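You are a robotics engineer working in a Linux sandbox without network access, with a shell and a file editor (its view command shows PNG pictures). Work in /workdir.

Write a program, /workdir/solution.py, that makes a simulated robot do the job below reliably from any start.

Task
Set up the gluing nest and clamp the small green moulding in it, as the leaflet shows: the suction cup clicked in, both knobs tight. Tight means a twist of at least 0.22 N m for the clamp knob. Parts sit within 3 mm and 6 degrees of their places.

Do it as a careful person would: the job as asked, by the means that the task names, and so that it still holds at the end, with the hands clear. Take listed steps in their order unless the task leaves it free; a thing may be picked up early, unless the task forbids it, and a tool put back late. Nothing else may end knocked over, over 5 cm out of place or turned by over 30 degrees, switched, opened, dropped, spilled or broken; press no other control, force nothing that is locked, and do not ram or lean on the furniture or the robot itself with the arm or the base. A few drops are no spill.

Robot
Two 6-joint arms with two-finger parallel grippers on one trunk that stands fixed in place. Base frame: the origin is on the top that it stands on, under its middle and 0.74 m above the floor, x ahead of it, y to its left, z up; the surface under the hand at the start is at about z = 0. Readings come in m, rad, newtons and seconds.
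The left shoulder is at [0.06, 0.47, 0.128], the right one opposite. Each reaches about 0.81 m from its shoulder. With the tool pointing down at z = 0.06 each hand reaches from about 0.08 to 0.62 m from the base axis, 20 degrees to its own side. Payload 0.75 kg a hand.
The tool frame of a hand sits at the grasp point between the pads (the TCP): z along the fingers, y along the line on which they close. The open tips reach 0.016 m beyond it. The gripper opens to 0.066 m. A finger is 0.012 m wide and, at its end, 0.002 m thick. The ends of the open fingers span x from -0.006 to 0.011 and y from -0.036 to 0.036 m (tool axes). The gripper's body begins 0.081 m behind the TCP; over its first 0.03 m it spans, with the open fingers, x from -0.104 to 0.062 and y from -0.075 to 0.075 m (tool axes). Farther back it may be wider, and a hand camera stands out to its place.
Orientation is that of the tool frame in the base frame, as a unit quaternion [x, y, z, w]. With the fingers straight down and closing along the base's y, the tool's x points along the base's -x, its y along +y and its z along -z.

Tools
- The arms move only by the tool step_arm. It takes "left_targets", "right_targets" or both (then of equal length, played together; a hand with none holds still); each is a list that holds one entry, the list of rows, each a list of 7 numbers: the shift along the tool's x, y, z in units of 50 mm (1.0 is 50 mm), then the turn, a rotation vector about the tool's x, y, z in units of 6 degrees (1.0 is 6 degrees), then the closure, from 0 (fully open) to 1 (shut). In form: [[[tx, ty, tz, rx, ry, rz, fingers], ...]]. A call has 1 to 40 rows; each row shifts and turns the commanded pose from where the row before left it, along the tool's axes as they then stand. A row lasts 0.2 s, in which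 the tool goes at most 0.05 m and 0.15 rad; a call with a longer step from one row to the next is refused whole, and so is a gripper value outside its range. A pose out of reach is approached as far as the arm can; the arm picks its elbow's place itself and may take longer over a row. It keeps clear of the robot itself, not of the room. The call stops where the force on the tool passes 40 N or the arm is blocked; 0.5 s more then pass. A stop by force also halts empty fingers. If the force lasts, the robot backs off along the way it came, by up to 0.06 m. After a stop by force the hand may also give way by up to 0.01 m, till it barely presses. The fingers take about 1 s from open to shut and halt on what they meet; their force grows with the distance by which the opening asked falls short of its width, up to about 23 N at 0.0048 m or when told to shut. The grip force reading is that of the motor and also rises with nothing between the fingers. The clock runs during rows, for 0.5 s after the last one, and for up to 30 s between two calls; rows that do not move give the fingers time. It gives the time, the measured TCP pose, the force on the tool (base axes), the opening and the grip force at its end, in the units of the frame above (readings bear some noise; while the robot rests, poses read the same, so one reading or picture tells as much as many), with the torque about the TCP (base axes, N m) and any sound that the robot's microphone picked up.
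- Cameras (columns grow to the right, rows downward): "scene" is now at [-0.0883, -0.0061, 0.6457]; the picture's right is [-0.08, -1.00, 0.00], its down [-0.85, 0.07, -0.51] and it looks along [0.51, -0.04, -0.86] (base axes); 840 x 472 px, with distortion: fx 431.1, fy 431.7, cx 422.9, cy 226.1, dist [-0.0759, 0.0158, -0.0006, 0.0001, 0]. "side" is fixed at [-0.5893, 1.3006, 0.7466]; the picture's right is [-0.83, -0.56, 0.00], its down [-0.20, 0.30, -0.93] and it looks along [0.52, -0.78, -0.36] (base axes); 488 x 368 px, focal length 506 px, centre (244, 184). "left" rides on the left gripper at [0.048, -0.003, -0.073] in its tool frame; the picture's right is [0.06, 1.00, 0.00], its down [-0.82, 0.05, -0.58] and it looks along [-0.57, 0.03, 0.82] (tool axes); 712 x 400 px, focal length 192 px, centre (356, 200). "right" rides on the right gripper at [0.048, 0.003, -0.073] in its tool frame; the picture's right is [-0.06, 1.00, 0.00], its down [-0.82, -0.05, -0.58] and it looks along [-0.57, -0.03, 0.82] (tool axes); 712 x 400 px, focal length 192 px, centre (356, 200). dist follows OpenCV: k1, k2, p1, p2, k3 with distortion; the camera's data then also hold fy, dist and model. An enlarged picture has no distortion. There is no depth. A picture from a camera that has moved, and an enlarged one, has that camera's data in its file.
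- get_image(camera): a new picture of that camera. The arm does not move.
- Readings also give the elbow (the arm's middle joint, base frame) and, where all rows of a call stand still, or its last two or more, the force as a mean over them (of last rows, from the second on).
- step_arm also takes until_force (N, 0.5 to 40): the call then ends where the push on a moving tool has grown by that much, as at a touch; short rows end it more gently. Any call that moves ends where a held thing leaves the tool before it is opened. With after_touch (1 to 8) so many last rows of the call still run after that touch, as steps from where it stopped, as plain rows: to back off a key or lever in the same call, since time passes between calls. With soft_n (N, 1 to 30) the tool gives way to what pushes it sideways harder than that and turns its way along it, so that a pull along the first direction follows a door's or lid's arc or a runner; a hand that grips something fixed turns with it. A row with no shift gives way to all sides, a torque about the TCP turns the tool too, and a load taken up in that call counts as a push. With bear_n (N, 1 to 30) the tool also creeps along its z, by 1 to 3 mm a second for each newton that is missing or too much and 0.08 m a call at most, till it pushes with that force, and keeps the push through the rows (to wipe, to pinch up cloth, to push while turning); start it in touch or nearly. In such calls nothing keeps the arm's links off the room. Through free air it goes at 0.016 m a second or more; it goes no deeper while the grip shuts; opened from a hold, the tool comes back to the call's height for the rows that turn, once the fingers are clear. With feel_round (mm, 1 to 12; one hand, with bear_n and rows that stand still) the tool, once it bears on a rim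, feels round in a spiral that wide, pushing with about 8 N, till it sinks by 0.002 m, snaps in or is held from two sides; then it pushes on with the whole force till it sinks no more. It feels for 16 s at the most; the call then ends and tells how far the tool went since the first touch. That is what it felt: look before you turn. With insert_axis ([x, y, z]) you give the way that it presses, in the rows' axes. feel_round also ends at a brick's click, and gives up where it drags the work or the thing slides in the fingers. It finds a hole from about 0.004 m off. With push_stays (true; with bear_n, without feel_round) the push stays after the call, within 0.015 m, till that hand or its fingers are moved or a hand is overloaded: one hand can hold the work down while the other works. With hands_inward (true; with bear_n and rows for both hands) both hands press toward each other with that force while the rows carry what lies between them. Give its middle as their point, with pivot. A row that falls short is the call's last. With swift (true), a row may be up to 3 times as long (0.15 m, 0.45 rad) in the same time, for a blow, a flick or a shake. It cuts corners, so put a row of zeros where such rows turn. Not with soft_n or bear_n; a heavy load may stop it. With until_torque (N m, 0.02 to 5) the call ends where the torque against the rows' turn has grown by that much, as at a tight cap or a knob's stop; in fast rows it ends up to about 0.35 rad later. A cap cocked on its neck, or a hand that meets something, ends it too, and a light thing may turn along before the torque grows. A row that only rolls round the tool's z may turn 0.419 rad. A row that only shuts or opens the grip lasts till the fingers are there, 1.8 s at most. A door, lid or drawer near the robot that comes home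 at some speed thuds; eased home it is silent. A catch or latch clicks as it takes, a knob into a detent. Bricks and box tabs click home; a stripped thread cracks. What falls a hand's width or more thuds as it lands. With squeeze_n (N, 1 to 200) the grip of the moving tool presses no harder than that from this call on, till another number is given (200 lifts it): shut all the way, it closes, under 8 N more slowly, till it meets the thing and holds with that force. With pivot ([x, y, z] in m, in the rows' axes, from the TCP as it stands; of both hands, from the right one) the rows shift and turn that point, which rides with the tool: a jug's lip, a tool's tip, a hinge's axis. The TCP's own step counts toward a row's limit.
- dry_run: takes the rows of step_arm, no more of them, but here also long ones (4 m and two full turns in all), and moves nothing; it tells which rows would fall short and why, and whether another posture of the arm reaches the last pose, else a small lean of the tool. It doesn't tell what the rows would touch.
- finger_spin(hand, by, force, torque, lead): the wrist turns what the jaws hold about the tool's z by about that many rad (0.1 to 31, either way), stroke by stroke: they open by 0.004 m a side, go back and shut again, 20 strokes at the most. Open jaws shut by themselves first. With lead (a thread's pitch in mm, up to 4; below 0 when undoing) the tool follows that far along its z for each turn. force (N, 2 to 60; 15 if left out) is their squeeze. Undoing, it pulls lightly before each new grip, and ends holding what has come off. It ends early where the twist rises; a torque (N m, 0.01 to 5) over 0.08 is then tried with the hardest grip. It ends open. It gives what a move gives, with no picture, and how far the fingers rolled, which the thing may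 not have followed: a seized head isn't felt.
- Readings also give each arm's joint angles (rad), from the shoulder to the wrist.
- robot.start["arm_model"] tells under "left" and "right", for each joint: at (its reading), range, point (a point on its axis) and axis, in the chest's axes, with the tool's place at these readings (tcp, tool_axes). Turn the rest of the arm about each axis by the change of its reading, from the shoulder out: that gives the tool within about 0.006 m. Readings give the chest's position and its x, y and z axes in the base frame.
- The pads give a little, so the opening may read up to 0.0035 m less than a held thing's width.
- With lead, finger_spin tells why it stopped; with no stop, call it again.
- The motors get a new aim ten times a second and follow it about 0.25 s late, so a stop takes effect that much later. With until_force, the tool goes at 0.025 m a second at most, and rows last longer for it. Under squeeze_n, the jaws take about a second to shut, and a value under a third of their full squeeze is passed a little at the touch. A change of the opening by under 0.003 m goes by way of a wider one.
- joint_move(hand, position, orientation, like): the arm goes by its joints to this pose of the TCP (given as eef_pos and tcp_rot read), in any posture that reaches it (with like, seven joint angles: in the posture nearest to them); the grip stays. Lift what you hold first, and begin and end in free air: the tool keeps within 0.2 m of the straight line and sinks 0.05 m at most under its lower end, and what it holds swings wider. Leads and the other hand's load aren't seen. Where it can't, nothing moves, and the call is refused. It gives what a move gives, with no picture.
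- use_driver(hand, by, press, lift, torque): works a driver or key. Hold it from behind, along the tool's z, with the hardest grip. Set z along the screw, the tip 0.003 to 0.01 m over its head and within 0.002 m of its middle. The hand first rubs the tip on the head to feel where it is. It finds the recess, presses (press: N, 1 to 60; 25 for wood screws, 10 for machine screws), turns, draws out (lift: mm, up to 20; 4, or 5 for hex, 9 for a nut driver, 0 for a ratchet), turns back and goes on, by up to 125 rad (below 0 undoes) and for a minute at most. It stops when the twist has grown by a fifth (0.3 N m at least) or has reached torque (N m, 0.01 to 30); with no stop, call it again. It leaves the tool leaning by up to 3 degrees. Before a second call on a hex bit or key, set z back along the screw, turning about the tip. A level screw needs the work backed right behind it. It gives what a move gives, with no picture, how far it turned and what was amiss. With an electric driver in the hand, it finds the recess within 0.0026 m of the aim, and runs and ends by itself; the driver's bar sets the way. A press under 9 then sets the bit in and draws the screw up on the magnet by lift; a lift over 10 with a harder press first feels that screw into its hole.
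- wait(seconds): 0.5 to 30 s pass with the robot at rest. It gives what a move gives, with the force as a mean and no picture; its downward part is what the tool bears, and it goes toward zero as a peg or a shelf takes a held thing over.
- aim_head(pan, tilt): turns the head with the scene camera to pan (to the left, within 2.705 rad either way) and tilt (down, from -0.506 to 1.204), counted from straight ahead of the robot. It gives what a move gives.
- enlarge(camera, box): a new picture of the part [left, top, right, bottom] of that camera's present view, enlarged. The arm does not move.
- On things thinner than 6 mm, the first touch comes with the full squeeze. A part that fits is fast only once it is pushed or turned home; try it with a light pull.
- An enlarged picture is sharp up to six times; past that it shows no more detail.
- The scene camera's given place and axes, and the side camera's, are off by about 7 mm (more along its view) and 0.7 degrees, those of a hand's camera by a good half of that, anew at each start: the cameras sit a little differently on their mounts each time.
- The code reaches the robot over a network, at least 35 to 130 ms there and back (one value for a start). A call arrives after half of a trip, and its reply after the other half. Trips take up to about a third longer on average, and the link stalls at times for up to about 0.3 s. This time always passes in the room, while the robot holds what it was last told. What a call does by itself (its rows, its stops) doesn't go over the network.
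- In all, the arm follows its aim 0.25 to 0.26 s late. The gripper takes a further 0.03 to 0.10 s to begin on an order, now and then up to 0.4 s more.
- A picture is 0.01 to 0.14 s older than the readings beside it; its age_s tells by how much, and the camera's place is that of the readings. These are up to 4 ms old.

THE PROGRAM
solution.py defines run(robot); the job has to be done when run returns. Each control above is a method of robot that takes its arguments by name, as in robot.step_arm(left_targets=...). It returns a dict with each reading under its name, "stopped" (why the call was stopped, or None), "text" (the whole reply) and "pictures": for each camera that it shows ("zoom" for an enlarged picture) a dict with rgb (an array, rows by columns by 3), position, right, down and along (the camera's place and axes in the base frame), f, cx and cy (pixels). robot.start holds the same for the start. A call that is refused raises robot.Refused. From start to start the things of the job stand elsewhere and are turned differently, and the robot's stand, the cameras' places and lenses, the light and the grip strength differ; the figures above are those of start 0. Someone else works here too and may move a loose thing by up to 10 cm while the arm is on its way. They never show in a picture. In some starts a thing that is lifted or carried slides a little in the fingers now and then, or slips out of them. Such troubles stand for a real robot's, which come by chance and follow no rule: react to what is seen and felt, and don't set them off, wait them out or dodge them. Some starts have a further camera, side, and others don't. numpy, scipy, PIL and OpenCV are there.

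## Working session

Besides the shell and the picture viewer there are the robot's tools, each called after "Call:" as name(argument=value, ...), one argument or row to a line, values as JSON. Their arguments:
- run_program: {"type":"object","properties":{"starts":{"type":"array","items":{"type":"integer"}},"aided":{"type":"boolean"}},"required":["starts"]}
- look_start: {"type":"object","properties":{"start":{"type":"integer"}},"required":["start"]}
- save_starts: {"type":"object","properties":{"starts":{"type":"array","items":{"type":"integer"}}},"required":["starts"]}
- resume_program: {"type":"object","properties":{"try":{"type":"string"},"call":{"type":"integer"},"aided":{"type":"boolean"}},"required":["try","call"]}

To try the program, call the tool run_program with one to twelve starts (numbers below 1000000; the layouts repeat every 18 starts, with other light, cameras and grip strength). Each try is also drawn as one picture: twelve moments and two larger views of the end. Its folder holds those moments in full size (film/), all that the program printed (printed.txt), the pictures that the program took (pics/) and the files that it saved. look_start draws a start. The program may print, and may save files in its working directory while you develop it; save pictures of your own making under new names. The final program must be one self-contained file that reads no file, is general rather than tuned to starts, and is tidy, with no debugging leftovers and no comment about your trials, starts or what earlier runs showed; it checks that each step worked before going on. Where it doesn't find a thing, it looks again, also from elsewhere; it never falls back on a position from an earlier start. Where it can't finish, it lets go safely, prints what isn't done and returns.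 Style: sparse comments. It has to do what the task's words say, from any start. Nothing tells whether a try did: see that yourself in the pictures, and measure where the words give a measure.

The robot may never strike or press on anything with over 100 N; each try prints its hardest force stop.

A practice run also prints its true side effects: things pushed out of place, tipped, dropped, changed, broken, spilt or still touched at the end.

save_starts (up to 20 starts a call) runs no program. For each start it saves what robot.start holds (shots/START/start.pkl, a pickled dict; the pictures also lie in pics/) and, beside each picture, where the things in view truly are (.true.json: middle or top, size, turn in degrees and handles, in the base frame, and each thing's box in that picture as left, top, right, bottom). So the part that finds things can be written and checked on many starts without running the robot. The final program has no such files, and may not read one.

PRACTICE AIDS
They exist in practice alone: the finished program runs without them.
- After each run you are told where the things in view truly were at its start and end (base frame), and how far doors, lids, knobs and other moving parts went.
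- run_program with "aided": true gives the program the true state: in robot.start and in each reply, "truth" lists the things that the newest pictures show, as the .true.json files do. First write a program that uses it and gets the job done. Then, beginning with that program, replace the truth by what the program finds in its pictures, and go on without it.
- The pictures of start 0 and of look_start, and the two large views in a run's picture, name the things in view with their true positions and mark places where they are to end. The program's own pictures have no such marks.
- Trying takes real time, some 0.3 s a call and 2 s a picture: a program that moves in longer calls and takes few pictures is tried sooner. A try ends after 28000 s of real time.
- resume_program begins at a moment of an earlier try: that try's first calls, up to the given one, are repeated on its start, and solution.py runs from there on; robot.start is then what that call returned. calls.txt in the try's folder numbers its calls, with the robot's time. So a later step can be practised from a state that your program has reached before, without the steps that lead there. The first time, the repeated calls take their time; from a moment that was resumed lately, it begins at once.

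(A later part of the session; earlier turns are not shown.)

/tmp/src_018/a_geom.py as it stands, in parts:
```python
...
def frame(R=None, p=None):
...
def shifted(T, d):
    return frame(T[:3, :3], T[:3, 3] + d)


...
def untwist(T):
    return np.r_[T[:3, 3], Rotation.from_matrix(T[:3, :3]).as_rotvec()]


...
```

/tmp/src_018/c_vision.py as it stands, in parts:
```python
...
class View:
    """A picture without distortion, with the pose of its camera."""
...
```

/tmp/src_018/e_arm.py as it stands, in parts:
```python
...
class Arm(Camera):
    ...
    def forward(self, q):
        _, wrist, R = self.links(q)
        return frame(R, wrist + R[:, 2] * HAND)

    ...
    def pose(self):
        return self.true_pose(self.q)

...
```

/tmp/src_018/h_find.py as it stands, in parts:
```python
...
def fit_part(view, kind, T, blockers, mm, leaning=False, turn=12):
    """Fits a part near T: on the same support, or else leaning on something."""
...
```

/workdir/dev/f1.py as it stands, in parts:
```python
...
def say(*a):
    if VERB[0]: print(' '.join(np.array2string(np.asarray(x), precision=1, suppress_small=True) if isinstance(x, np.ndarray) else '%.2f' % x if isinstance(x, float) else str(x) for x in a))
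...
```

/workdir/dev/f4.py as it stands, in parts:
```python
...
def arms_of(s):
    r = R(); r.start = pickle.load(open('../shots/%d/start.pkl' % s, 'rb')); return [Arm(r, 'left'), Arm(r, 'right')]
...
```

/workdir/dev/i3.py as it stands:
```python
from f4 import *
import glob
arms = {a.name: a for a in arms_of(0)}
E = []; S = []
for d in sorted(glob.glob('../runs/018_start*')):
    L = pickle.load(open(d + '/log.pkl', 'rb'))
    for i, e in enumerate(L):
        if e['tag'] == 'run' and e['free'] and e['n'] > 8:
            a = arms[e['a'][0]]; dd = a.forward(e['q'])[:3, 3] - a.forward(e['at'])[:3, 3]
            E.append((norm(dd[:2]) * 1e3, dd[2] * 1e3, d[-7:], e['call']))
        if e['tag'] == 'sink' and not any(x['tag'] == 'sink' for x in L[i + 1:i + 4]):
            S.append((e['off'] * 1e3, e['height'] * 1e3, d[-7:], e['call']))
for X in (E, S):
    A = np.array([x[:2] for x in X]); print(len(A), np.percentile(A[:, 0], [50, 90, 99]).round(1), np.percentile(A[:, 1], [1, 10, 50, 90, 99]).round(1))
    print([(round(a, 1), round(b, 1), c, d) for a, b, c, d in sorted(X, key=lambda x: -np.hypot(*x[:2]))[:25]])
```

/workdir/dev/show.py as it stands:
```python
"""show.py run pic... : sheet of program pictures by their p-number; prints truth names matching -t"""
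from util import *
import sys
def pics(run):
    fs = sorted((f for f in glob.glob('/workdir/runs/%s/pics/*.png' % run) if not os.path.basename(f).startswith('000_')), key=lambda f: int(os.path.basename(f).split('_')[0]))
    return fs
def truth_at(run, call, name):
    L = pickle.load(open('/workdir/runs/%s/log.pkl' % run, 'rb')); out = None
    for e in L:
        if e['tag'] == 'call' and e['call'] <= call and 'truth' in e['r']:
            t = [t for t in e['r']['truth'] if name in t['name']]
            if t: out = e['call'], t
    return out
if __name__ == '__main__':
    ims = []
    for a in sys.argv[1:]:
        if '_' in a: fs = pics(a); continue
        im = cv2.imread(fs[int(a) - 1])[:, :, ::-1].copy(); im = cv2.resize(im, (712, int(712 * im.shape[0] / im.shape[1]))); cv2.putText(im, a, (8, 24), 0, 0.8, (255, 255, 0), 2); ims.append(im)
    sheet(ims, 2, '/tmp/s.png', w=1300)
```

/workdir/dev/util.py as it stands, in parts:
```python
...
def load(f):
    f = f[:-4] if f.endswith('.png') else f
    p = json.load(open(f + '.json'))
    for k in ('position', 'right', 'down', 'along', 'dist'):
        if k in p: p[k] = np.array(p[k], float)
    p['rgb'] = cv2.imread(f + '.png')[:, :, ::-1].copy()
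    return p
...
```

```bash
cd /workdir/dev && cat >> i3.py <<'E'
print('before knobs')
first = {}
for d in sorted(glob.glob('../runs/018_start*')):
    c = [int(l.split()[1][1:]) for l in open(d + '/say.txt') if 'torque grew' in l]; first[d[-7:]] = c[0] if c else 9999
for X in (E, S):
    X = [x for x in X if x[3] < first[x[2]]]
    A = np.array([x[:2] for x in X]); print(len(A), np.percentile(A[:, 0], [50, 90, 99]).round(1), np.percentile(A[:, 1], [1, 10, 50, 90, 99]).round(1))
    print([(round(a, 1), round(b, 1), c, d) for a, b, c, d in sorted(X, key=lambda x: -np.hypot(*x[:2]))[:12]])
E
OMP_NUM_THREADS=1 python3 i3.py | sed 's/np.float64//g' | tail -5; awk '$2=="c325",$2=="c372"' ../runs/018_start11/say.txt | cut -c1-170;  grep -n "spacer" ../runs/018_start11/say.txt | tail -22 | cut -c1-150
```

```text
before knobs
515 [1.5 3.2 5.1] [-3.5 -1.4  0.4  2.5  5.6]
[((1.0), (13.3), 'start10', 108), ((0.7), (10.6), '_start8', 225), ((8.4), (0.3), '_start2', 371), ((5.8), (6.0), '_start7', 52), ((1.5), (6.9), '_start8', 200), ((6.7), (-2.0), 'start10', 155), ((2.6), (-6.2), '_start8', 186), ((6.3), (2.4), '_start8', 45), ((3.2), (5.6), '_start8', 263), ((5.4), (3.5), 'start10', 140), ((4.8), (3.7), '_start2', 217), ((2.0), (5.6), 'start12', 368)]
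370 [0.5 1.  1.4] [-1.7 -1.   0.1  1.5  2. ]
[((1.2), (2.8), '_start1', 122), ((1.8), (1.9), '_start2', 365), ((1.7), (1.8), '_start8', 195), ((1.7), (1.6), '_start7', 406), ((0.9), (2.0), '_start2', 270), ((0.9), (1.9), '_start9', 376), ((1.1), (-1.8), '_start7', 417), ((0.7), (2.0), '_start1', 131), ((0.9), (1.9), 'start14', 192), ((0.6), (-2.0), 'start12', 183), ((0.5), (2.0), '_start9', 472), ((0.7), (-1.9), 'start10', 220)]
 549.1 c325 p110   sight spacer 0.93 65 [ 8.71 17.05] z 16.73 0.96
 549.1 c325 p110 PLAN spacer right 1.14 from [241.42 -33.76  33.46] direct tilt 7.52 open 36.00
 553.1 c327 p111   sight spacer 0.93 66 [0.94 1.81] z 16.69 0.95
 561.0 c332 p111   width 18.80 of 20.00 miss [ 1.09 -0.93]
 565.0 c335 p112   in hand 0.82 89 [ 4.6  -0.53 -4.43  0.16 15.55 -0.02] w 18.80
 565.0 c335 p112 TROUBLE advance the spacer cannot be set down as it is held
 568.7 c337 p113   in hand 0.97 107 [ 1.29  0.49 -0.64 -1.63  3.54  0.15] w 18.80
 578.0 c343 p113 PLAN spacer right 0.20 from [ 220.  -180.    17.5] direct tilt 0.00 open 36.00
 580.3 c345 p114   sight spacer 0.91 103 [1.55 0.66] z -1.12 1.00
 588.2 c350 p114   width 18.80 of 20.00 miss [ 0.44 -0.18]
 591.4 c353 p115   in hand 0.98 93 [-0.29 -0.09 -0.51  0.41  0.13 -0.  ] w 18.80
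 595.6 c355 p116   plate right 0.93 249 moved [-0.06 -0.04  0.02]
 595.6 c356 p117   in hand 0.89 85 [ 0.25  0.03 -0.53 -0.19 -0.55  0.  ] w 18.80
 601.4 c360 p117   lower [0.25 0.4  0.5 ] ang [ 0.04 -0.31  0.09] F 0.50
 605.0 c361 p117   lower [0.18 0.39 1.69] ang [ 0.1  -0.27  0.06] F -0.10
 606.6 c362 p117   lower [ 0.1  -0.13  0.77] ang [ 0.03 -0.24  0.06] F 6.00
 606.6 c363 p118   in hand 0.93 64 [-0.41 -0.06  0.89  0.08  1.14 -0.  ] w 18.80
 606.6 c363 p118   placed 1.15 1.28
 612.2 c367 p119   sight spacer 0.98 85 [0.94 0.34] z 19.19 1.00
 612.2 c367 p119 PLAN strap left 1.39 from [385.14   0.6    6.27] direct tilt 9.63 open 38.00
 625.0 c370 p120   sight strap 0.98 157 [0.74 0.42] z 0.75 1.00
 634.4 c376 p120   width 21.60 of 22.00 miss [0.36 1.35]
 637.6 c379 p121   in hand 0.97 140 [-0.26  0.04  0.59  0.28 -0.45  0.01] w 21.60
 641.5 c381 p122   plate left 0.91 234 moved [-0.02  0.02 -0.  ]
 641.5 c382 p123   in hand 0.97 141 [-0.03 -0.02  0.23 -0.1   0.04  0.01] w 21.60
 648.0 c386 p123   lower [-0.37  0.45 -1.39] ang [ 0.41 -0.45 -0.24] F 1.30
 649.9 c387 p123   lower [-0.28  0.34 -1.43] ang [ 0.38 -0.4   0.16] F 1.00
 651.0 c388 p123   lower [-0.28 -0.46  0.81] ang [ 0.19 -0.41  0.07] F 10.70
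 651.0 c389 p124   in hand 0.94 116 [ 0.   -0.    0.01  0.22  0.62 -0.03] w 21.60
 651.0 c389 p124   placed 0.57 0.83
 656.3 c393 p125   sight strap 0.94 130 [0.53 0.38] z 55.43 1.00
 656.3 c393 p125 PLAN strap right 1.70 from [ 505.59 -235.95    6.08] direct tilt 0.46 open 38.00
 666.3 c396 p126   sight strap 0.94 154 [0.51 0.41] z 0.25 1.00
 674.2 c401 p126   width 21.60 of 22.00 miss [0.64 0.27]
 677.6 c404 p127   in hand 0.98 145 [-0.22  0.02  0.16  0.3   0.34  0.23] w 21.60
 688.5 c407 p128   plate right 0.95 186 moved [ 0.   -0.02  0.  ]
 688.5 c408 p129   in hand 0.97 144 [-0.08 -0.02  0.2  -0.11 -0.18  0.02] w 21.60
 693.9 c412 p129   lower [0.02 0.18 1.33] ang [-0.09 -0.38  0.01] F 1.60
 695.9 c413 p129   lower [0.03 0.02 1.  ] ang [-0.13 -0.37  0.  ] F -0.10
 697.3 c414 p129   lower [0.1  0.22 1.61] ang [-0.12 -0.37  0.01] F 0.40
 697.3 c415 p130   in hand 0.93 116 [ 0.04 -0.01 -0.   -0.18  0.19  0.02] w 21.60
 697.3 c415 p130   placed 0.65 0.36
 702.3 c419 p131   sight strap 0.92 128 [0.48 0.49] z 55.45 1.00
 702.3 c419 p131 PLAN washer right 3.65 from [ 378.43 -195.54   25.92] direct tilt 29.69 open 40.00
 713.8 c421 p132   sight washer 0.94 114 [1.11 0.29] z 29.27 -1.00
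 721.8 c426 p132   width 22.30 of 24.00 miss [ 1.   -0.53]
 725.2 c429 p133   in hand 0.96 99 [-0.06 -0.02  0.16  0.43 -0.09 -0.25] w 22.30
 730.4 c431 p134   plate right 0.95 136 moved [-0.07  0.04 -0.03]
 730.4 c432 p135   in hand 0.97 99 [ 0.15  0.    0.06 -0.03 -0.03  0.02] w 22.30
 736.3 c436 p135   lower [ 0.29 -0.69 -0.93] ang [-0.15 -0.05 -0.11] F 1.10
 737.7 c437 p135   lower [0.67 0.13 0.26] ang [-0.03 -0.12 -0.29] F 3.00
 739.1 c438 p135   lower [0.4  0.48 4.76] ang [ 0.25  0.06 -0.47] F 13.90
 739.1 c438 p135   BLOCKED
 741.9 c440 p136   in hand 0.97 99 [ 0.02  0.   -0.04 -0.04 -0.02  0.02] w 22.30
 743.6 c442 p137   plate right 0.96 137 moved [-0.03  0.02 -0.04]
 743.6 c443 p138   in hand 0.96 98 [ 0.01 -0.01 -0.01  0.01  0.02 -0.01] w 22.30
 749.4 c446 p138   lower [0.41 0.49 0.69] ang [0.24 0.12 0.16] F 2.50
 751.0 c447 p138   lower [0.51 0.34 1.18] ang [0.2  0.13 0.17] F 2.30
 752.6 c448 p138   lower [0.05 0.48 1.24] ang [ 0.35  0.17 -0.03] F 4.60
 752.6 c449 p139   in hand 1.00 78 [ 0.06  0.   -0.08  0.04  0.18 -0.02] w 22.30
 752.6 c449 p139   placed 0.50 0.20
 759.2 c453 p140   sight washer 0.96 97 [0.57 0.07] z 72.07 -1.00
 759.2 c453 p140 PLAN washer right 1.87 from [ 378.18 -145.49   26.2 ] direct tilt 0.38 open 40.00
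 772.9 c455 p141   sight washer 0.90 104 [0.56 0.25] z 29.23 -1.00
 780.9 c460 p141   width 22.30 of 24.00 miss [ 0.7  -1.25]
 784.3 c463 p142   in hand 0.93 98 [ 0.15  0.02 -0.34  0.49  0.49 -0.  ] w 22.30
 791.4 c465 p143   plate right 0.86 187 moved [-0.01 -0.01 -0.01]
 791.4 c466 p144   in hand 0.94 99 [ 0.03  0.   -0.04 -0.02  0.13  0.  ] w 22.30
 796.1 c469 p144   lower [-0.12 -0.79  0.14] ang [ 0.02 -0.05 -0.02] F 1.00
 797.7 c470 p144   lower [0.35 0.28 0.65] ang [ 0.16 -0.11 -0.03] F 1.60
 799.1 c471 p144   lower [-0.42 -0.08  1.64] ang [ 0.16  0.11 -0.13] F 7.60
 799.1 c472 p145   in hand 0.95 76 [-0.12  0.03  0.25 -0.35 -0.3   0.  ] w 22.30
 799.1 c472 p145   placed 0.59 0.66
 805.0 c476 p146   sight washer 0.92 93 [0.56 0.19] z 72.20 -1.00
 805.0 c476 p146 PLAN knob left 1.00 from [ 95.28 -20.1   14.65] direct tilt 0.21 open 51.00
 815.8 c479 p147   sight knob 0.75 124 [1.86 0.1 ] z 1.10 1.00
 822.7 c483 p147   width 33.70 of 35.00 miss [0.28 0.89]
 825.9 c486 p148   in hand 0.81 118 [-0.17 -0.03  0.84  0.06 -0.24 -0.  ] w 33.70
 830.2 c488 p149   plate left 0.92 216 moved [-0.04  0.01  0.02]
 830.2 c489 p150   in hand 0.79 116 [ 0.02  0.01  0.12 -0.01  0.58  0.  ] w 33.70
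 834.8 c492 p150   lower [ 0.01  0.44 -0.36] ang [ 0.21 -0.25  0.18] F 11.60
 834.8 c493 p151   in hand 0.78 114 [ 0.02 -0.03  0.01  0.44  0.01 -0.  ] w 33.70
 834.8 c493 p151   placed 0.55 0.14
 837.9 c494 p151   stroke 2.66 0.04 w 33.70 False
 842.2 c496 p151   regrip 1.24 0.81 -0.01
 846.8 c498 p151   stroke 5.37 0.04 w 34.30 False
 851.2 c500 p151   regrip 1.76 0.23 -0.02
 856.6 c503 p151   stroke 5.38 0.01 w 34.90 False
 861.0 c505 p151   regrip 0.89 -1.90 0.00
 865.9 c507 p151   stroke 5.38 0.01 w 34.40 False
 870.3 c509 p151   regrip 0.80 -1.86 0.03
 874.9 c511 p151   stroke 5.38 0.06 w 33.70 False
 879.2 c513 p151   regrip 1.23 -2.06 -0.02
 883.8 c515 p151   stroke 5.38 0.02 w 34.30 False
 888.3 c517 p151   regrip 0.59 -1.65 0.01
 892.7 c519 p151   stroke 5.39 0.02 w 34.90 False
 897.3 c521 p151   regrip 0.49 -1.23 0.01
 901.4 c523 p151    TEXT step_arm stopped in row 11 (left hand): the torque grew by the amount asked; the commanded pose is now the measured one
 901.4 c523 p151   stroke 3.26 -0.46 w 33.90 True
 903.8 c525 p151   regrip 0.34 -1.19 0.10
 903.8 c526 p152   knob 0.75 122 [-0.3  -0.01 -0.22] 1.00
 906.5 c528 p152   tighten -0.85 0.62 of 0.40 w 33.90
 911.5 c532 p153   sight knob 0.76 124 [0.44 0.2 ] z 72.21 1.00
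 911.5 c532 p153 PLAN knob right 0.02 from [ 413.56 -365.05   12.6 ] direct tilt 0.48 open 51.00
 919.0 c535 p154   sight knob 0.88 144 [1.47 0.36] z 0.94 1.00
 927.2 c540 p154   width 34.90 of 35.00 miss [ 0.55 -0.32]
 930.4 c543 p155   in hand 0.88 134 [ 0.13  0.02  0.86 -0.1   0.11  0.  ] w 34.90
 934.9 c545 p156   plate right 0.93 217 moved [ 0.02  0.   -0.02]
 934.9 c546 p157   in hand 0.84 129 [ 0.04 -0.   -0.05  0.02  0.   -0.  ] w 34.90
 940.1 c549 p157   lower [-0.41 -0.18 -0.  ] ang [ 0.08  0.34 -0.05] F 4.10
 940.1 c550 p158   in hand 0.79 120 [-0.03  0.01  0.09  0.18 -0.23 -0.  ] w 34.90
 940.1 c550 p158   placed 0.36 0.20
 942.7 c551 p158   stroke 2.56 0.04 w 34.90 False
 948.5 c553 p158   regrip 1.22 0.47 0.02
 952.8 c555 p158   stroke 5.37 0.05 w 34.40 False
 957.2 c557 p158   regrip 1.65 -0.50 0.00
 963.1 c560 p158   stroke 5.38 0.05 w 33.70 False
 968.3 c562 p158   regrip 1.61 0.91 0.01
 974.1 c565 p158   stroke 5.38 0.03 w 34.20 False
 978.5 c567 p158   regrip 0.12 0.37 -0.01
 982.9 c569 p158   stroke 5.38 0.07 w 34.90 False
 987.3 c571 p158   regrip 0.52 0.19 0.02
 991.9 c573 p158   stroke 5.38 0.06 w 34.20 False
 996.3 c575 p158   regrip 0.36 0.81 0.02
1000.9 c577 p158   stroke 5.38 0.04 w 33.90 False
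1005.4 c579 p158   regrip 0.59 0.84 0.01
1009.4 c581 p158    TEXT step_arm stopped in row 10 (right hand): the torque grew by the amount asked; the commanded pose is now the measured one
1009.4 c581 p158   stroke 3.15 -0.18 w 34.20 True
1012.2 c583 p158   regrip 0.71 1.06 -0.01
1012.2 c584 p159   knob 0.87 140 [-0.02 -0.11  0.07] 1.00
1014.9 c586 p159   tighten -0.84 0.28 of 0.41 w 33.70
1016.3 c587 p159   tighten -0.71 0.36 of 0.41 w 33.70
1017.7 c588 p159   tighten -0.66 0.44 of 0.41 w 33.70
1022.9 c592 p160   sight knob 0.80 131 [0.48 0.16] z 72.43 1.00
11:   4.2 c17 p14 seed spacer [ 258. -418.] 0.76 0.83 96 [ 1.   -0.86]
12:   4.2 c18 p15 seed spacer [ 264. -128.] 0.74 0.84 97 [ 1.   -0.42]
147: 471.0 c278 p98 PLAN spacer left 1.36 from [ 253.72 -124.4    17.08] direct tilt 20.20 open 36.00
148: 476.5 c280 p99   sight spacer 0.94 107 [0.55 0.14] z -0.46 1.00
158: 507.1 c301 p104   sight spacer 0.92 88 [0.57 0.48] z 19.58 1.00
159: 507.1 c301 p104 PLAN spacer right 0.15 from [ 247.08 -402.75   16.64] direct tilt 0.43 open 36.00
160: 518.7 c304 p105   sight spacer 0.96 109 [1.13 0.29] z -1.14 1.00
170: 549.1 c325 p110   sight spacer 0.93 65 [ 8.71 17.05] z 16.73 0.96
171: 549.1 c325 p110 PLAN spacer right 1.14 from [241.42 -33.76  33.46] direct tilt 7.52 open 36.00
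172: 553.1 c327 p111   sight spacer 0.93 66 [0.94 1.81] z 16.69 0.95
175: 565.0 c335 p112 TROUBLE advance the spacer cannot be set down as it is held
177: 578.0 c343 p113 PLAN spacer right 0.20 from [ 220.  -180.    17.5] direct tilt 0.00 open 36.00
178: 580.3 c345 p114   sight spacer 0.91 103 [1.55 0.66] z -1.12 1.00
188: 612.2 c367 p119   sight spacer 0.98 85 [0.94 0.34] z 19.19 1.00
```

```bash
cd /workdir/dev && grep -l -i "crack" ../runs/*/say.txt; python3 show.py 018_start11 104 110 111 119 && echo ok
```

```text
ok
```

View /tmp/s.png

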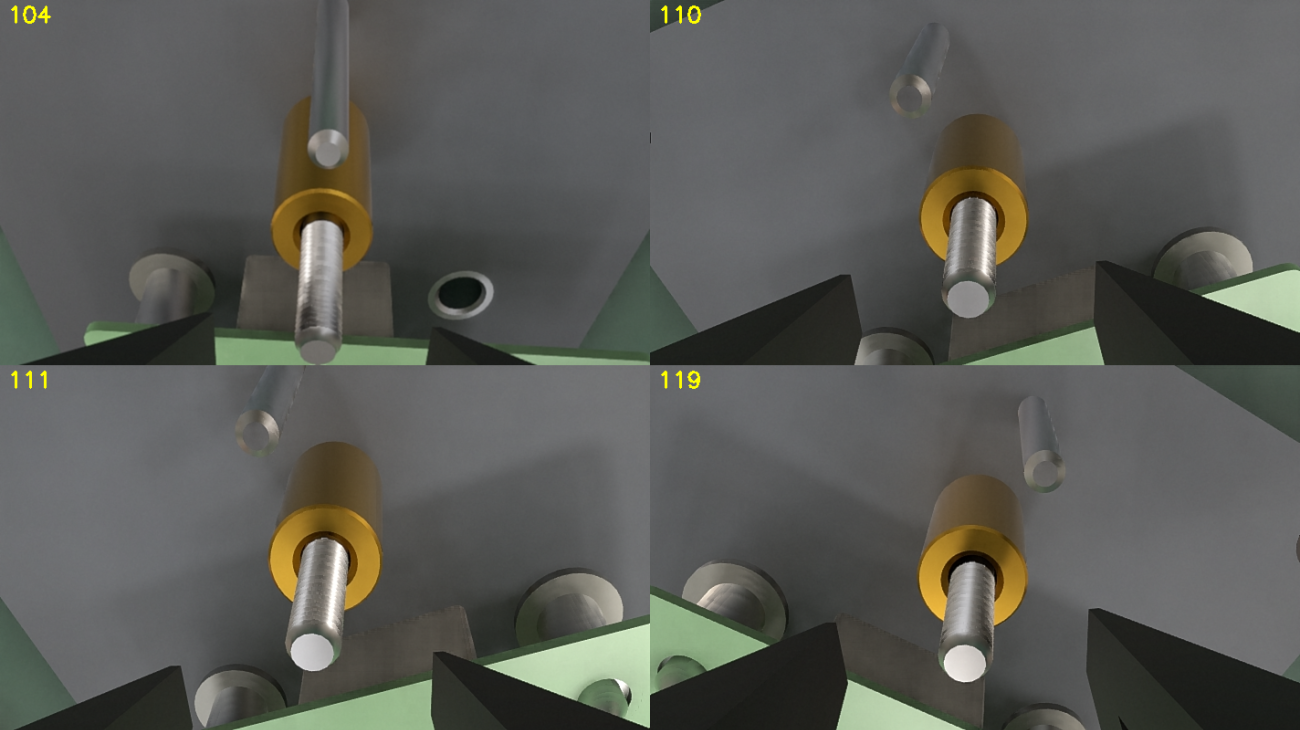

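```bash
cd /workdir/dev && cat util.py | head -50; cat core.py; cat > i4.py <<'E'
from f4 import *
from show import pics
import json
def view_of(run, p, cam):
    f = pics(run)[p - 1]; d = json.load(open(f[:-4] + '.json')); d['rgb'] = cv2.imread(f)[:, :, ::-1].copy()
    return View(d, cam)
if __name__ == '__main__':
    run = '018_start11'; L = pickle.load(open('../runs/%s/log.pkl' % run, 'rb'))
    for e in L:
        if e['tag'] == 'fit' and e['pic'] in (104, 110, 119):
            v = view_of(run, e['pic'], e['cam']); T = e['prior']
            plate = frame(T[:3, :3] * 0 + np.eye(3), T[:3, 3] - [0, 0.09 * (1 if e['pic'] == 104 else -1), 0])
            for k in range(4):
                f = fit_part(v, SPACER, T, [(PLATE, plate)], 4)
                print(e['pic'], round(f.share, 2), f.count, np.round((f.pose[:3, 3] - T[:3, 3]) * 1e3, 1))
E
OMP_NUM_THREADS=1 python3 i4.py
```

```text
import numpy as np, cv2, json, glob, pickle, os
from scipy.spatial.transform import Rotation as Rot
np.set_printoptions(precision=4, suppress=True, linewidth=170)
def load(f):
    f = f[:-4] if f.endswith('.png') else f
    p = json.load(open(f + '.json'))
    for k in ('position', 'right', 'down', 'along', 'dist'):
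        if k in p: p[k] = np.array(p[k], float)
    p['rgb'] = cv2.imread(f + '.png')[:, :, ::-1].copy()
    return p
def back(p, u, v, z):
    d = p['along'] + p['right'] * (u - p['cx']) / p['f'] + p['down'] * (v - p['cy']) / p['f']
    return p['position'] + d * (z - p['position'][2]) / d[2]
def sheet(ims, cols, name, w=None, scale=1.0):
    H = max(i.shape[0] for i in ims); W = max(i.shape[1] for i in ims)
    rows = (len(ims) + cols - 1) // cols
    m = np.zeros((rows * H, cols * W, 3), np.uint8)
    for k, i in enumerate(ims):
        if i.ndim == 2: i = np.dstack([i] * 3)
        m[k // cols * H:k // cols * H + i.shape[0], k % cols * W:k % cols * W + i.shape[1]] = i
    if w: scale = w / m.shape[1]
    if scale != 1: m = cv2.resize(m, None, fx=scale, fy=scale, interpolation=cv2.INTER_AREA)
    cv2.imwrite(name, m[:, :, ::-1])
def runlog(run):
    L = pickle.load(open(run + '/log.pkl', 'rb'))
    fs = sorted((f for f in glob.glob(run + '/pics/*.png') if not os.path.basename(f).startswith('000_')), key=lambda f: int(os.path.basename(f).split('_')[0]))
    pe = [e for e in L if e['name'] in ('get_image', 'enlarge')]
    if len(fs) != len(pe): print('count mismatch', len(fs), len(pe))
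    for e, f in zip(pe, fs): e['file'] = f
    return L
import glob as _g, os as _o
for _f in sorted(_g.glob('/workdir/src/[a-y]_*.py')): exec(compile(open(_f).read(), _f, 'exec'))
from util import load, sheet, runlog, json, pickle, glob
np.set_printoptions(precision=4, suppress=True, linewidth=170)
def dots(v, P, im=None, col=(255, 0, 255), scale=1, r=14):
    if im is None: im = cv2.resize(v.rgb, None, fx=scale, fy=scale, interpolation=cv2.INTER_CUBIC)
    for u in (v.pixel(P) + 0.5) * scale - 0.5:
        if abs(u).max() < 5000: cv2.circle(im, (int(u[0] * 16), int(u[1] * 16)), r, col, -1, cv2.LINE_AA, 4)
    return im
def draw(v, shape, T, im=None, col=(255, 0, 255), scale=1, blockers=()):
    return dots(v, apply(T, v.visible(shape, T, blockers)[0]), im, col, scale)
104 0.91 87 [ 0.1 -0.5 -0.4]
104 0.91 87 [ 0.1 -0.5 -0.4]
104 0.91 87 [ 0.1 -0.5 -0.4]
104 0.91 87 [ 0.1 -0.5 -0.4]
110 0.72 58 [ 0.6  1.1 -1.1]
110 0.73 59 [ 0.6  1.1 -1.1]
110 0.69 56 [ 0.6  1.1 -1.2]
110 0.72 58 [ 0.6  1.1 -1.2]
119 0.98 92 [-0.   0.4 -0.8]
119 0.93 79 [-0.   0.6 -1.1]
119 0.98 92 [-0.   0.4 -0.8]
119 0.98 83 [-0.   0.6 -0.9]
```

```bash
cd /workdir/dev && cat > h3.py <<'E'
from f4 import *
import glob
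arms = {a.name: a for a in arms_of(0)}
D = []
for d in sorted(glob.glob('../runs/018_start*')):
    L = pickle.load(open(d + '/log.pkl', 'rb'))
    c = [int(l.split()[1][1:]) for l in open(d + '/say.txt') if 'torque grew' in l or 'TEXT step_arm stopped' in l]; first = c[0] if c else 9999
    for side in ('left', 'right'):
        R = [e for e in L if e['tag'] == 'run' and e['a'][0] == side and e['call'] < first]
        for a, e in zip(R, R[1:]):
            if e['free']: D.append(dict(e, g=d[-7:] + side, step=e['at'] - a['q']))
q, cmd, sl, step, at = (np.array([e[k] for e in D]) for k in ('q', 'cmd', 'slack', 'step', 'at'))
G = np.array([e['g'] for e in D]); groups = [g for g in np.unique(G) if (G == g).sum() > 30]
L1, L2 = np.sin(q[:, 1] + CRANK), np.sin(q[:, 1] + q[:, 2])
Z = np.array([arms['left'].forward(x)[:3, 2] for x in q]); L3 = Z[:, 0] * np.cos(q[:, 0]) + Z[:, 1] * np.sin(q[:, 0])
def jac(x):
    a = arms['left']; p = a.forward(x)
    return np.array([untwist(shifted(a.forward(x + d), -p[:3, 3]) @ frame(p[:3, :3].T)) for d in np.eye(6) * 1e-5]).T / 1e-5
Ji = np.array([np.linalg.inv(jac(x)) for x in q])
big = (np.abs(step[:, [1, 2, 4]]) > 0.015).all(1)
y = (cmd - q) * 1e3
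def fit(A, y):
    w = np.ones(len(y))
    for _ in range(6):
        c = np.linalg.lstsq(A * w[:, None], y * w, rcond=None)[0]; r = y - A @ c; w = 1 / np.sqrt(1 + (r / 3) ** 2)
    return c, r
print(len(D), big.sum())
for g in groups:
    m = big & (G == g); n = m.sum(); o = np.zeros(n); I = np.ones(n)
    if n < 20: continue
    s1, s2, s4 = sl[m, 1], sl[m, 2], sl[m, 4]; load = 0.306 * L1[m] + 0.18 * L2[m]
    cols = [(I, o, o), (load, o, o), (s1, o, o), (s1 * load, o, o), (o, I, o), (o, s2, o), (o, o, I), (o, o, s4), (o, o, L3[m])]
    A = np.array([np.concatenate(c) for c in cols]).T; Y = np.concatenate([y[m, j] for j in (1, 2, 4)])
    c0, r0 = fit(A, Y)
    C = np.array([np.concatenate([Ji[m, j, k] for j in (1, 2, 4)]) for k in range(3)]).T
    c1, r1 = fit(np.c_[A, C], Y)
    print(g, n, r0.reshape(3, -1).std(1).round(1), r1.reshape(3, -1).std(1).round(1), c1.round(1))
E
OMP_NUM_THREADS=1 python3 h3.py
```

```text
2462 1211
_start1left 32 [2.8 4.9 3.9] [2.3 4.2 3.5] [ -1.6 -71.4   7.7  33.3  -8.6   6.1   3.9   1.8 -11.3   1.2   0.6  -1.9]
_start1right 68 [3.1 5.  4.1] [2.7 4.7 4. ] [ -3.  -51.4   4.9  39.6  -9.9   7.    2.3   3.9  -7.   -0.3  -1.4   0.5]
_start2left 51 [3.8 5.1 5.1] [3.4 4.3 4.7] [ -4.5 -58.1   8.5  30.  -11.8   7.    6.2   3.6  -8.    1.1  -0.5  -2.1]
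_start2right 65 [3.1 4.5 4.7] [3.  4.6 4.6] [ -4.9 -53.5   7.   37.9  -7.    8.8   0.5   4.2  -0.9  -0.3   0.4  -0.6]
_start4left 66 [3.5 5.  5.1] [3.6 4.5 5. ] [ -7.4 -37.7   5.4  32.3 -14.2   9.    8.4   5.2  29.3   0.8   1.1  -0.7]
_start5left 38 [2.6 4.5 3.3] [2.3 3.9 3.4] [ -4.6 -53.6   8.8  24.6  -8.9   6.4   2.5   2.6 -11.7  -0.3  -0.7  -0.8]
_start5right 63 [2.9 4.6 3.9] [2.9 3.7 3.8] [ -4.  -60.   11.   25.5  -2.7   5.7  -1.9   3.6  -9.8   1.8   0.3   0.5]
_start6left 39 [4.4 7.4 4.9] [3.2 5.  3.6] [ -4.5 -55.1  10.5  25.8  -6.5   9.6   1.8   5.    7.4   1.    1.3  -0.7]
_start6right 68 [4.1 5.2 4.7] [4.2 5.  4.7] [  3.9 -80.8  13.   25.9  -4.9   7.2  -2.9   3.1 -17.8  -0.2  -0.2   0.7]
_start7left 56 [3.2 4.4 4.3] [3.2 4.1 4.1] [ -7.5 -54.5  10.9  22.7  -5.9   7.5   1.6   3.3  -4.6   0.9  -0.4  -1. ]
_start7right 53 [4.  5.6 4.3] [3.9 5.7 4.1] [ -1.8 -66.1  10.6  25.   -8.2   7.    2.1   3.   -4.   -0.4   0.3  -1.1]
_start8left 28 [6.3 6.6 4. ] [6.2 6.7 4.2] [-16.6 -29.7   0.4  60.9  -5.7   5.4   3.6   4.7   5.9   0.8   0.1  -0.8]
_start8right 68 [3.7 6.5 5.3] [3.7 6.3 5.2] [ -0.2 -58.3   9.7  25.2  -6.8   9.8   0.5   4.4   2.6   1.    0.3   1.2]
_start9left 66 [2.8 4.1 3.7] [2.7 3.9 3.6] [ -0.9 -62.5   9.3  29.3  -3.3   7.3  -3.8   3.5  -2.4  -0.    0.2   1.6]
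_start9right 67 [2.8 5.  4.6] [2.7 5.  4.6] [ -2.6 -66.    9.   37.5  -5.    7.3  -2.1   3.1  -2.8   0.3  -0.3  -0.2]
start10left 42 [ 5.4 10.   6.7] [5.3 9.  6.2] [  4.7 -83.   13.3   9.4 -14.6   5.9   7.7   1.9  -0.1  -0.8   0.3  -2.6]
start10right 69 [5.4 6.9 4.8] [5.3 6.4 4.6] [-13.1 -38.6   8.6  26.5   1.    8.7  -3.9   2.4  -1.7   1.9   0.6   0.5]
start11left 66 [3.2 5.5 4. ] [3.3 4.7 3.8] [ -4.1 -58.1   4.   41.9  -7.5   7.4   1.9   5.   -5.2   0.3  -0.8  -0.2]
start11right 58 [3.1 3.8 3.5] [3.1 3.8 3.4] [  2.9 -78.   11.   26.7  -3.3   7.2  -3.2   3.7  -9.    0.1  -0.4   0.8]
start12left 34 [3.2 4.5 3.3] [3.3 4.7 3.3] [ -7.5 -55.5   9.7  30.8  -5.3   7.    0.1   2.6   6.9   0.6   0.5  -0.3]
start12right 65 [3.7 4.9 4.4] [3.  4.7 4.4] [ -2.4 -61.1   9.1  29.2  -9.8   7.9   4.    1.9 -10.5  -0.5   0.9   0.3]
start14left 41 [2.4 4.4 4. ] [2.4 4.1 3.8] [ -5.9 -57.4   8.1  29.4  -4.9   7.7  -0.2   4.6  -0.6   1.4  -0.2  -0.4]
```

```bash
cd /workdir/runs && for n in plate rack "washer holder" leaflet; do echo "$n: $(grep -h "room $n" 018*/say.txt 013*/say.txt | sed "s/.*room $n //" | awk '{printf "%s ", $1}')"; done; grep "room" 018_start10/say.txt; grep -h "tips" 018*/say.txt | awk '{printf "%s ", $6}'; echo; grep -h "  plate" 018*/say.txt | awk '{print $6}' | sort -n | head -20 | tr '\n' ' '; echo; grep -h "in hand" 018*/say.txt | grep -v TROUBLE| awk '{print $6}' | sort -n | head -20 | tr '\n' ' '; echo; grep -h " sight" 018*/say.txt | sed 's/.*sight //' | sed -E 's/^([a-z ]+) ([0-9.]+) ([0-9]+).*/\2 \3 \1/' | sort -n | head -20 | tr '\n' ';'; cd ../dev; python3 show.py 018_start10 2 3 4 5 && echo ok
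```

```text
plate: 0.95 0.91 0.92 0.92 0.94 0.95 0.90 0.93 0.93 0.94 0.94 0.94 0.94 0.93 0.95 0.93 0.95 
rack: 0.78 0.80 0.78 0.71 0.81 0.76 0.76 0.82 0.74 0.72 0.74 0.77 0.78 0.74 0.84 0.81 0.73 
washer holder: 0.71 0.44 0.51 0.78 0.69 0.76 0.57 0.71 0.72 0.52 0.78 0.54 0.76 0.65 0.62 0.71 0.55 
leaflet: 0.90 0.88 0.88 0.88 0.89 0.88 0.91 0.88 0.88 0.88 0.87 0.90 0.89 0.86 0.90 0.88 
   4.8 c6 p3 room plate 0.91 808 [222.71  -2.73  11.27] [220.12  -1.96  20.  ]
   4.8 c7 p4 room rack 0.80 214 [364.87 265.44   1.  ] [366.75 269.83   0.  ]
   4.8 c8 p5 room washer holder 0.44 67 [ 361.   -224.33   -0.58] [ 358.33 -227.13    0.  ]
   7.3 c12 p8 room plate 0.92 820 [222.73  -3.18  10.65] [220.27  -3.82  20.  ]
   7.3 c13 p9 room rack 0.78 209 [364.73 265.07   1.  ] [364.93 267.99   0.  ]
   7.3 c14 p10 room washer holder 0.51 79 [ 361.18 -224.53   -0.29] [ 358.44 -225.11    0.  ]
   7.3 c15 p11 room leaflet 0.88 105 [415.   -43.54   1.04] [420. -48.   0.]
1.00 0.97 1.00 1.00 0.96 1.00 1.00 1.00 0.98 0.99 1.00 1.00 0.99 1.00 0.99 0.97 1.00 1.00 1.00 0.96 1.00 1.00 1.00 0.98 
0.62 0.64 0.64 0.64 0.64 0.65 0.66 0.66 0.67 0.68 0.69 0.69 0.69 0.70 0.70 0.70 0.70 0.71 0.71 0.71 
0.30 0.34 0.35 0.35 0.36 0.38 0.70 0.72 0.73 0.73 0.73 0.74 0.74 0.75 0.75 0.76 0.76 0.77 0.77 0.77 
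0.09 5 suction cup;0.23 73 moulding;0.29 14 suction cup;0.39 65 knob;0.63 83 nest pin;0.71 226 moulding;0.72 118 knob;0.73 120 knob;0.73 88 nest pin;0.74 124 knob;0.75 123 knob;0.75 124 knob;0.75 124 knob;0.76 124 knob;0.76 125 knob;0.76 125 knob;0.76 125 knob;0.77 127 knob;0.77 127 knob;0.77 87 spacer;ok
```

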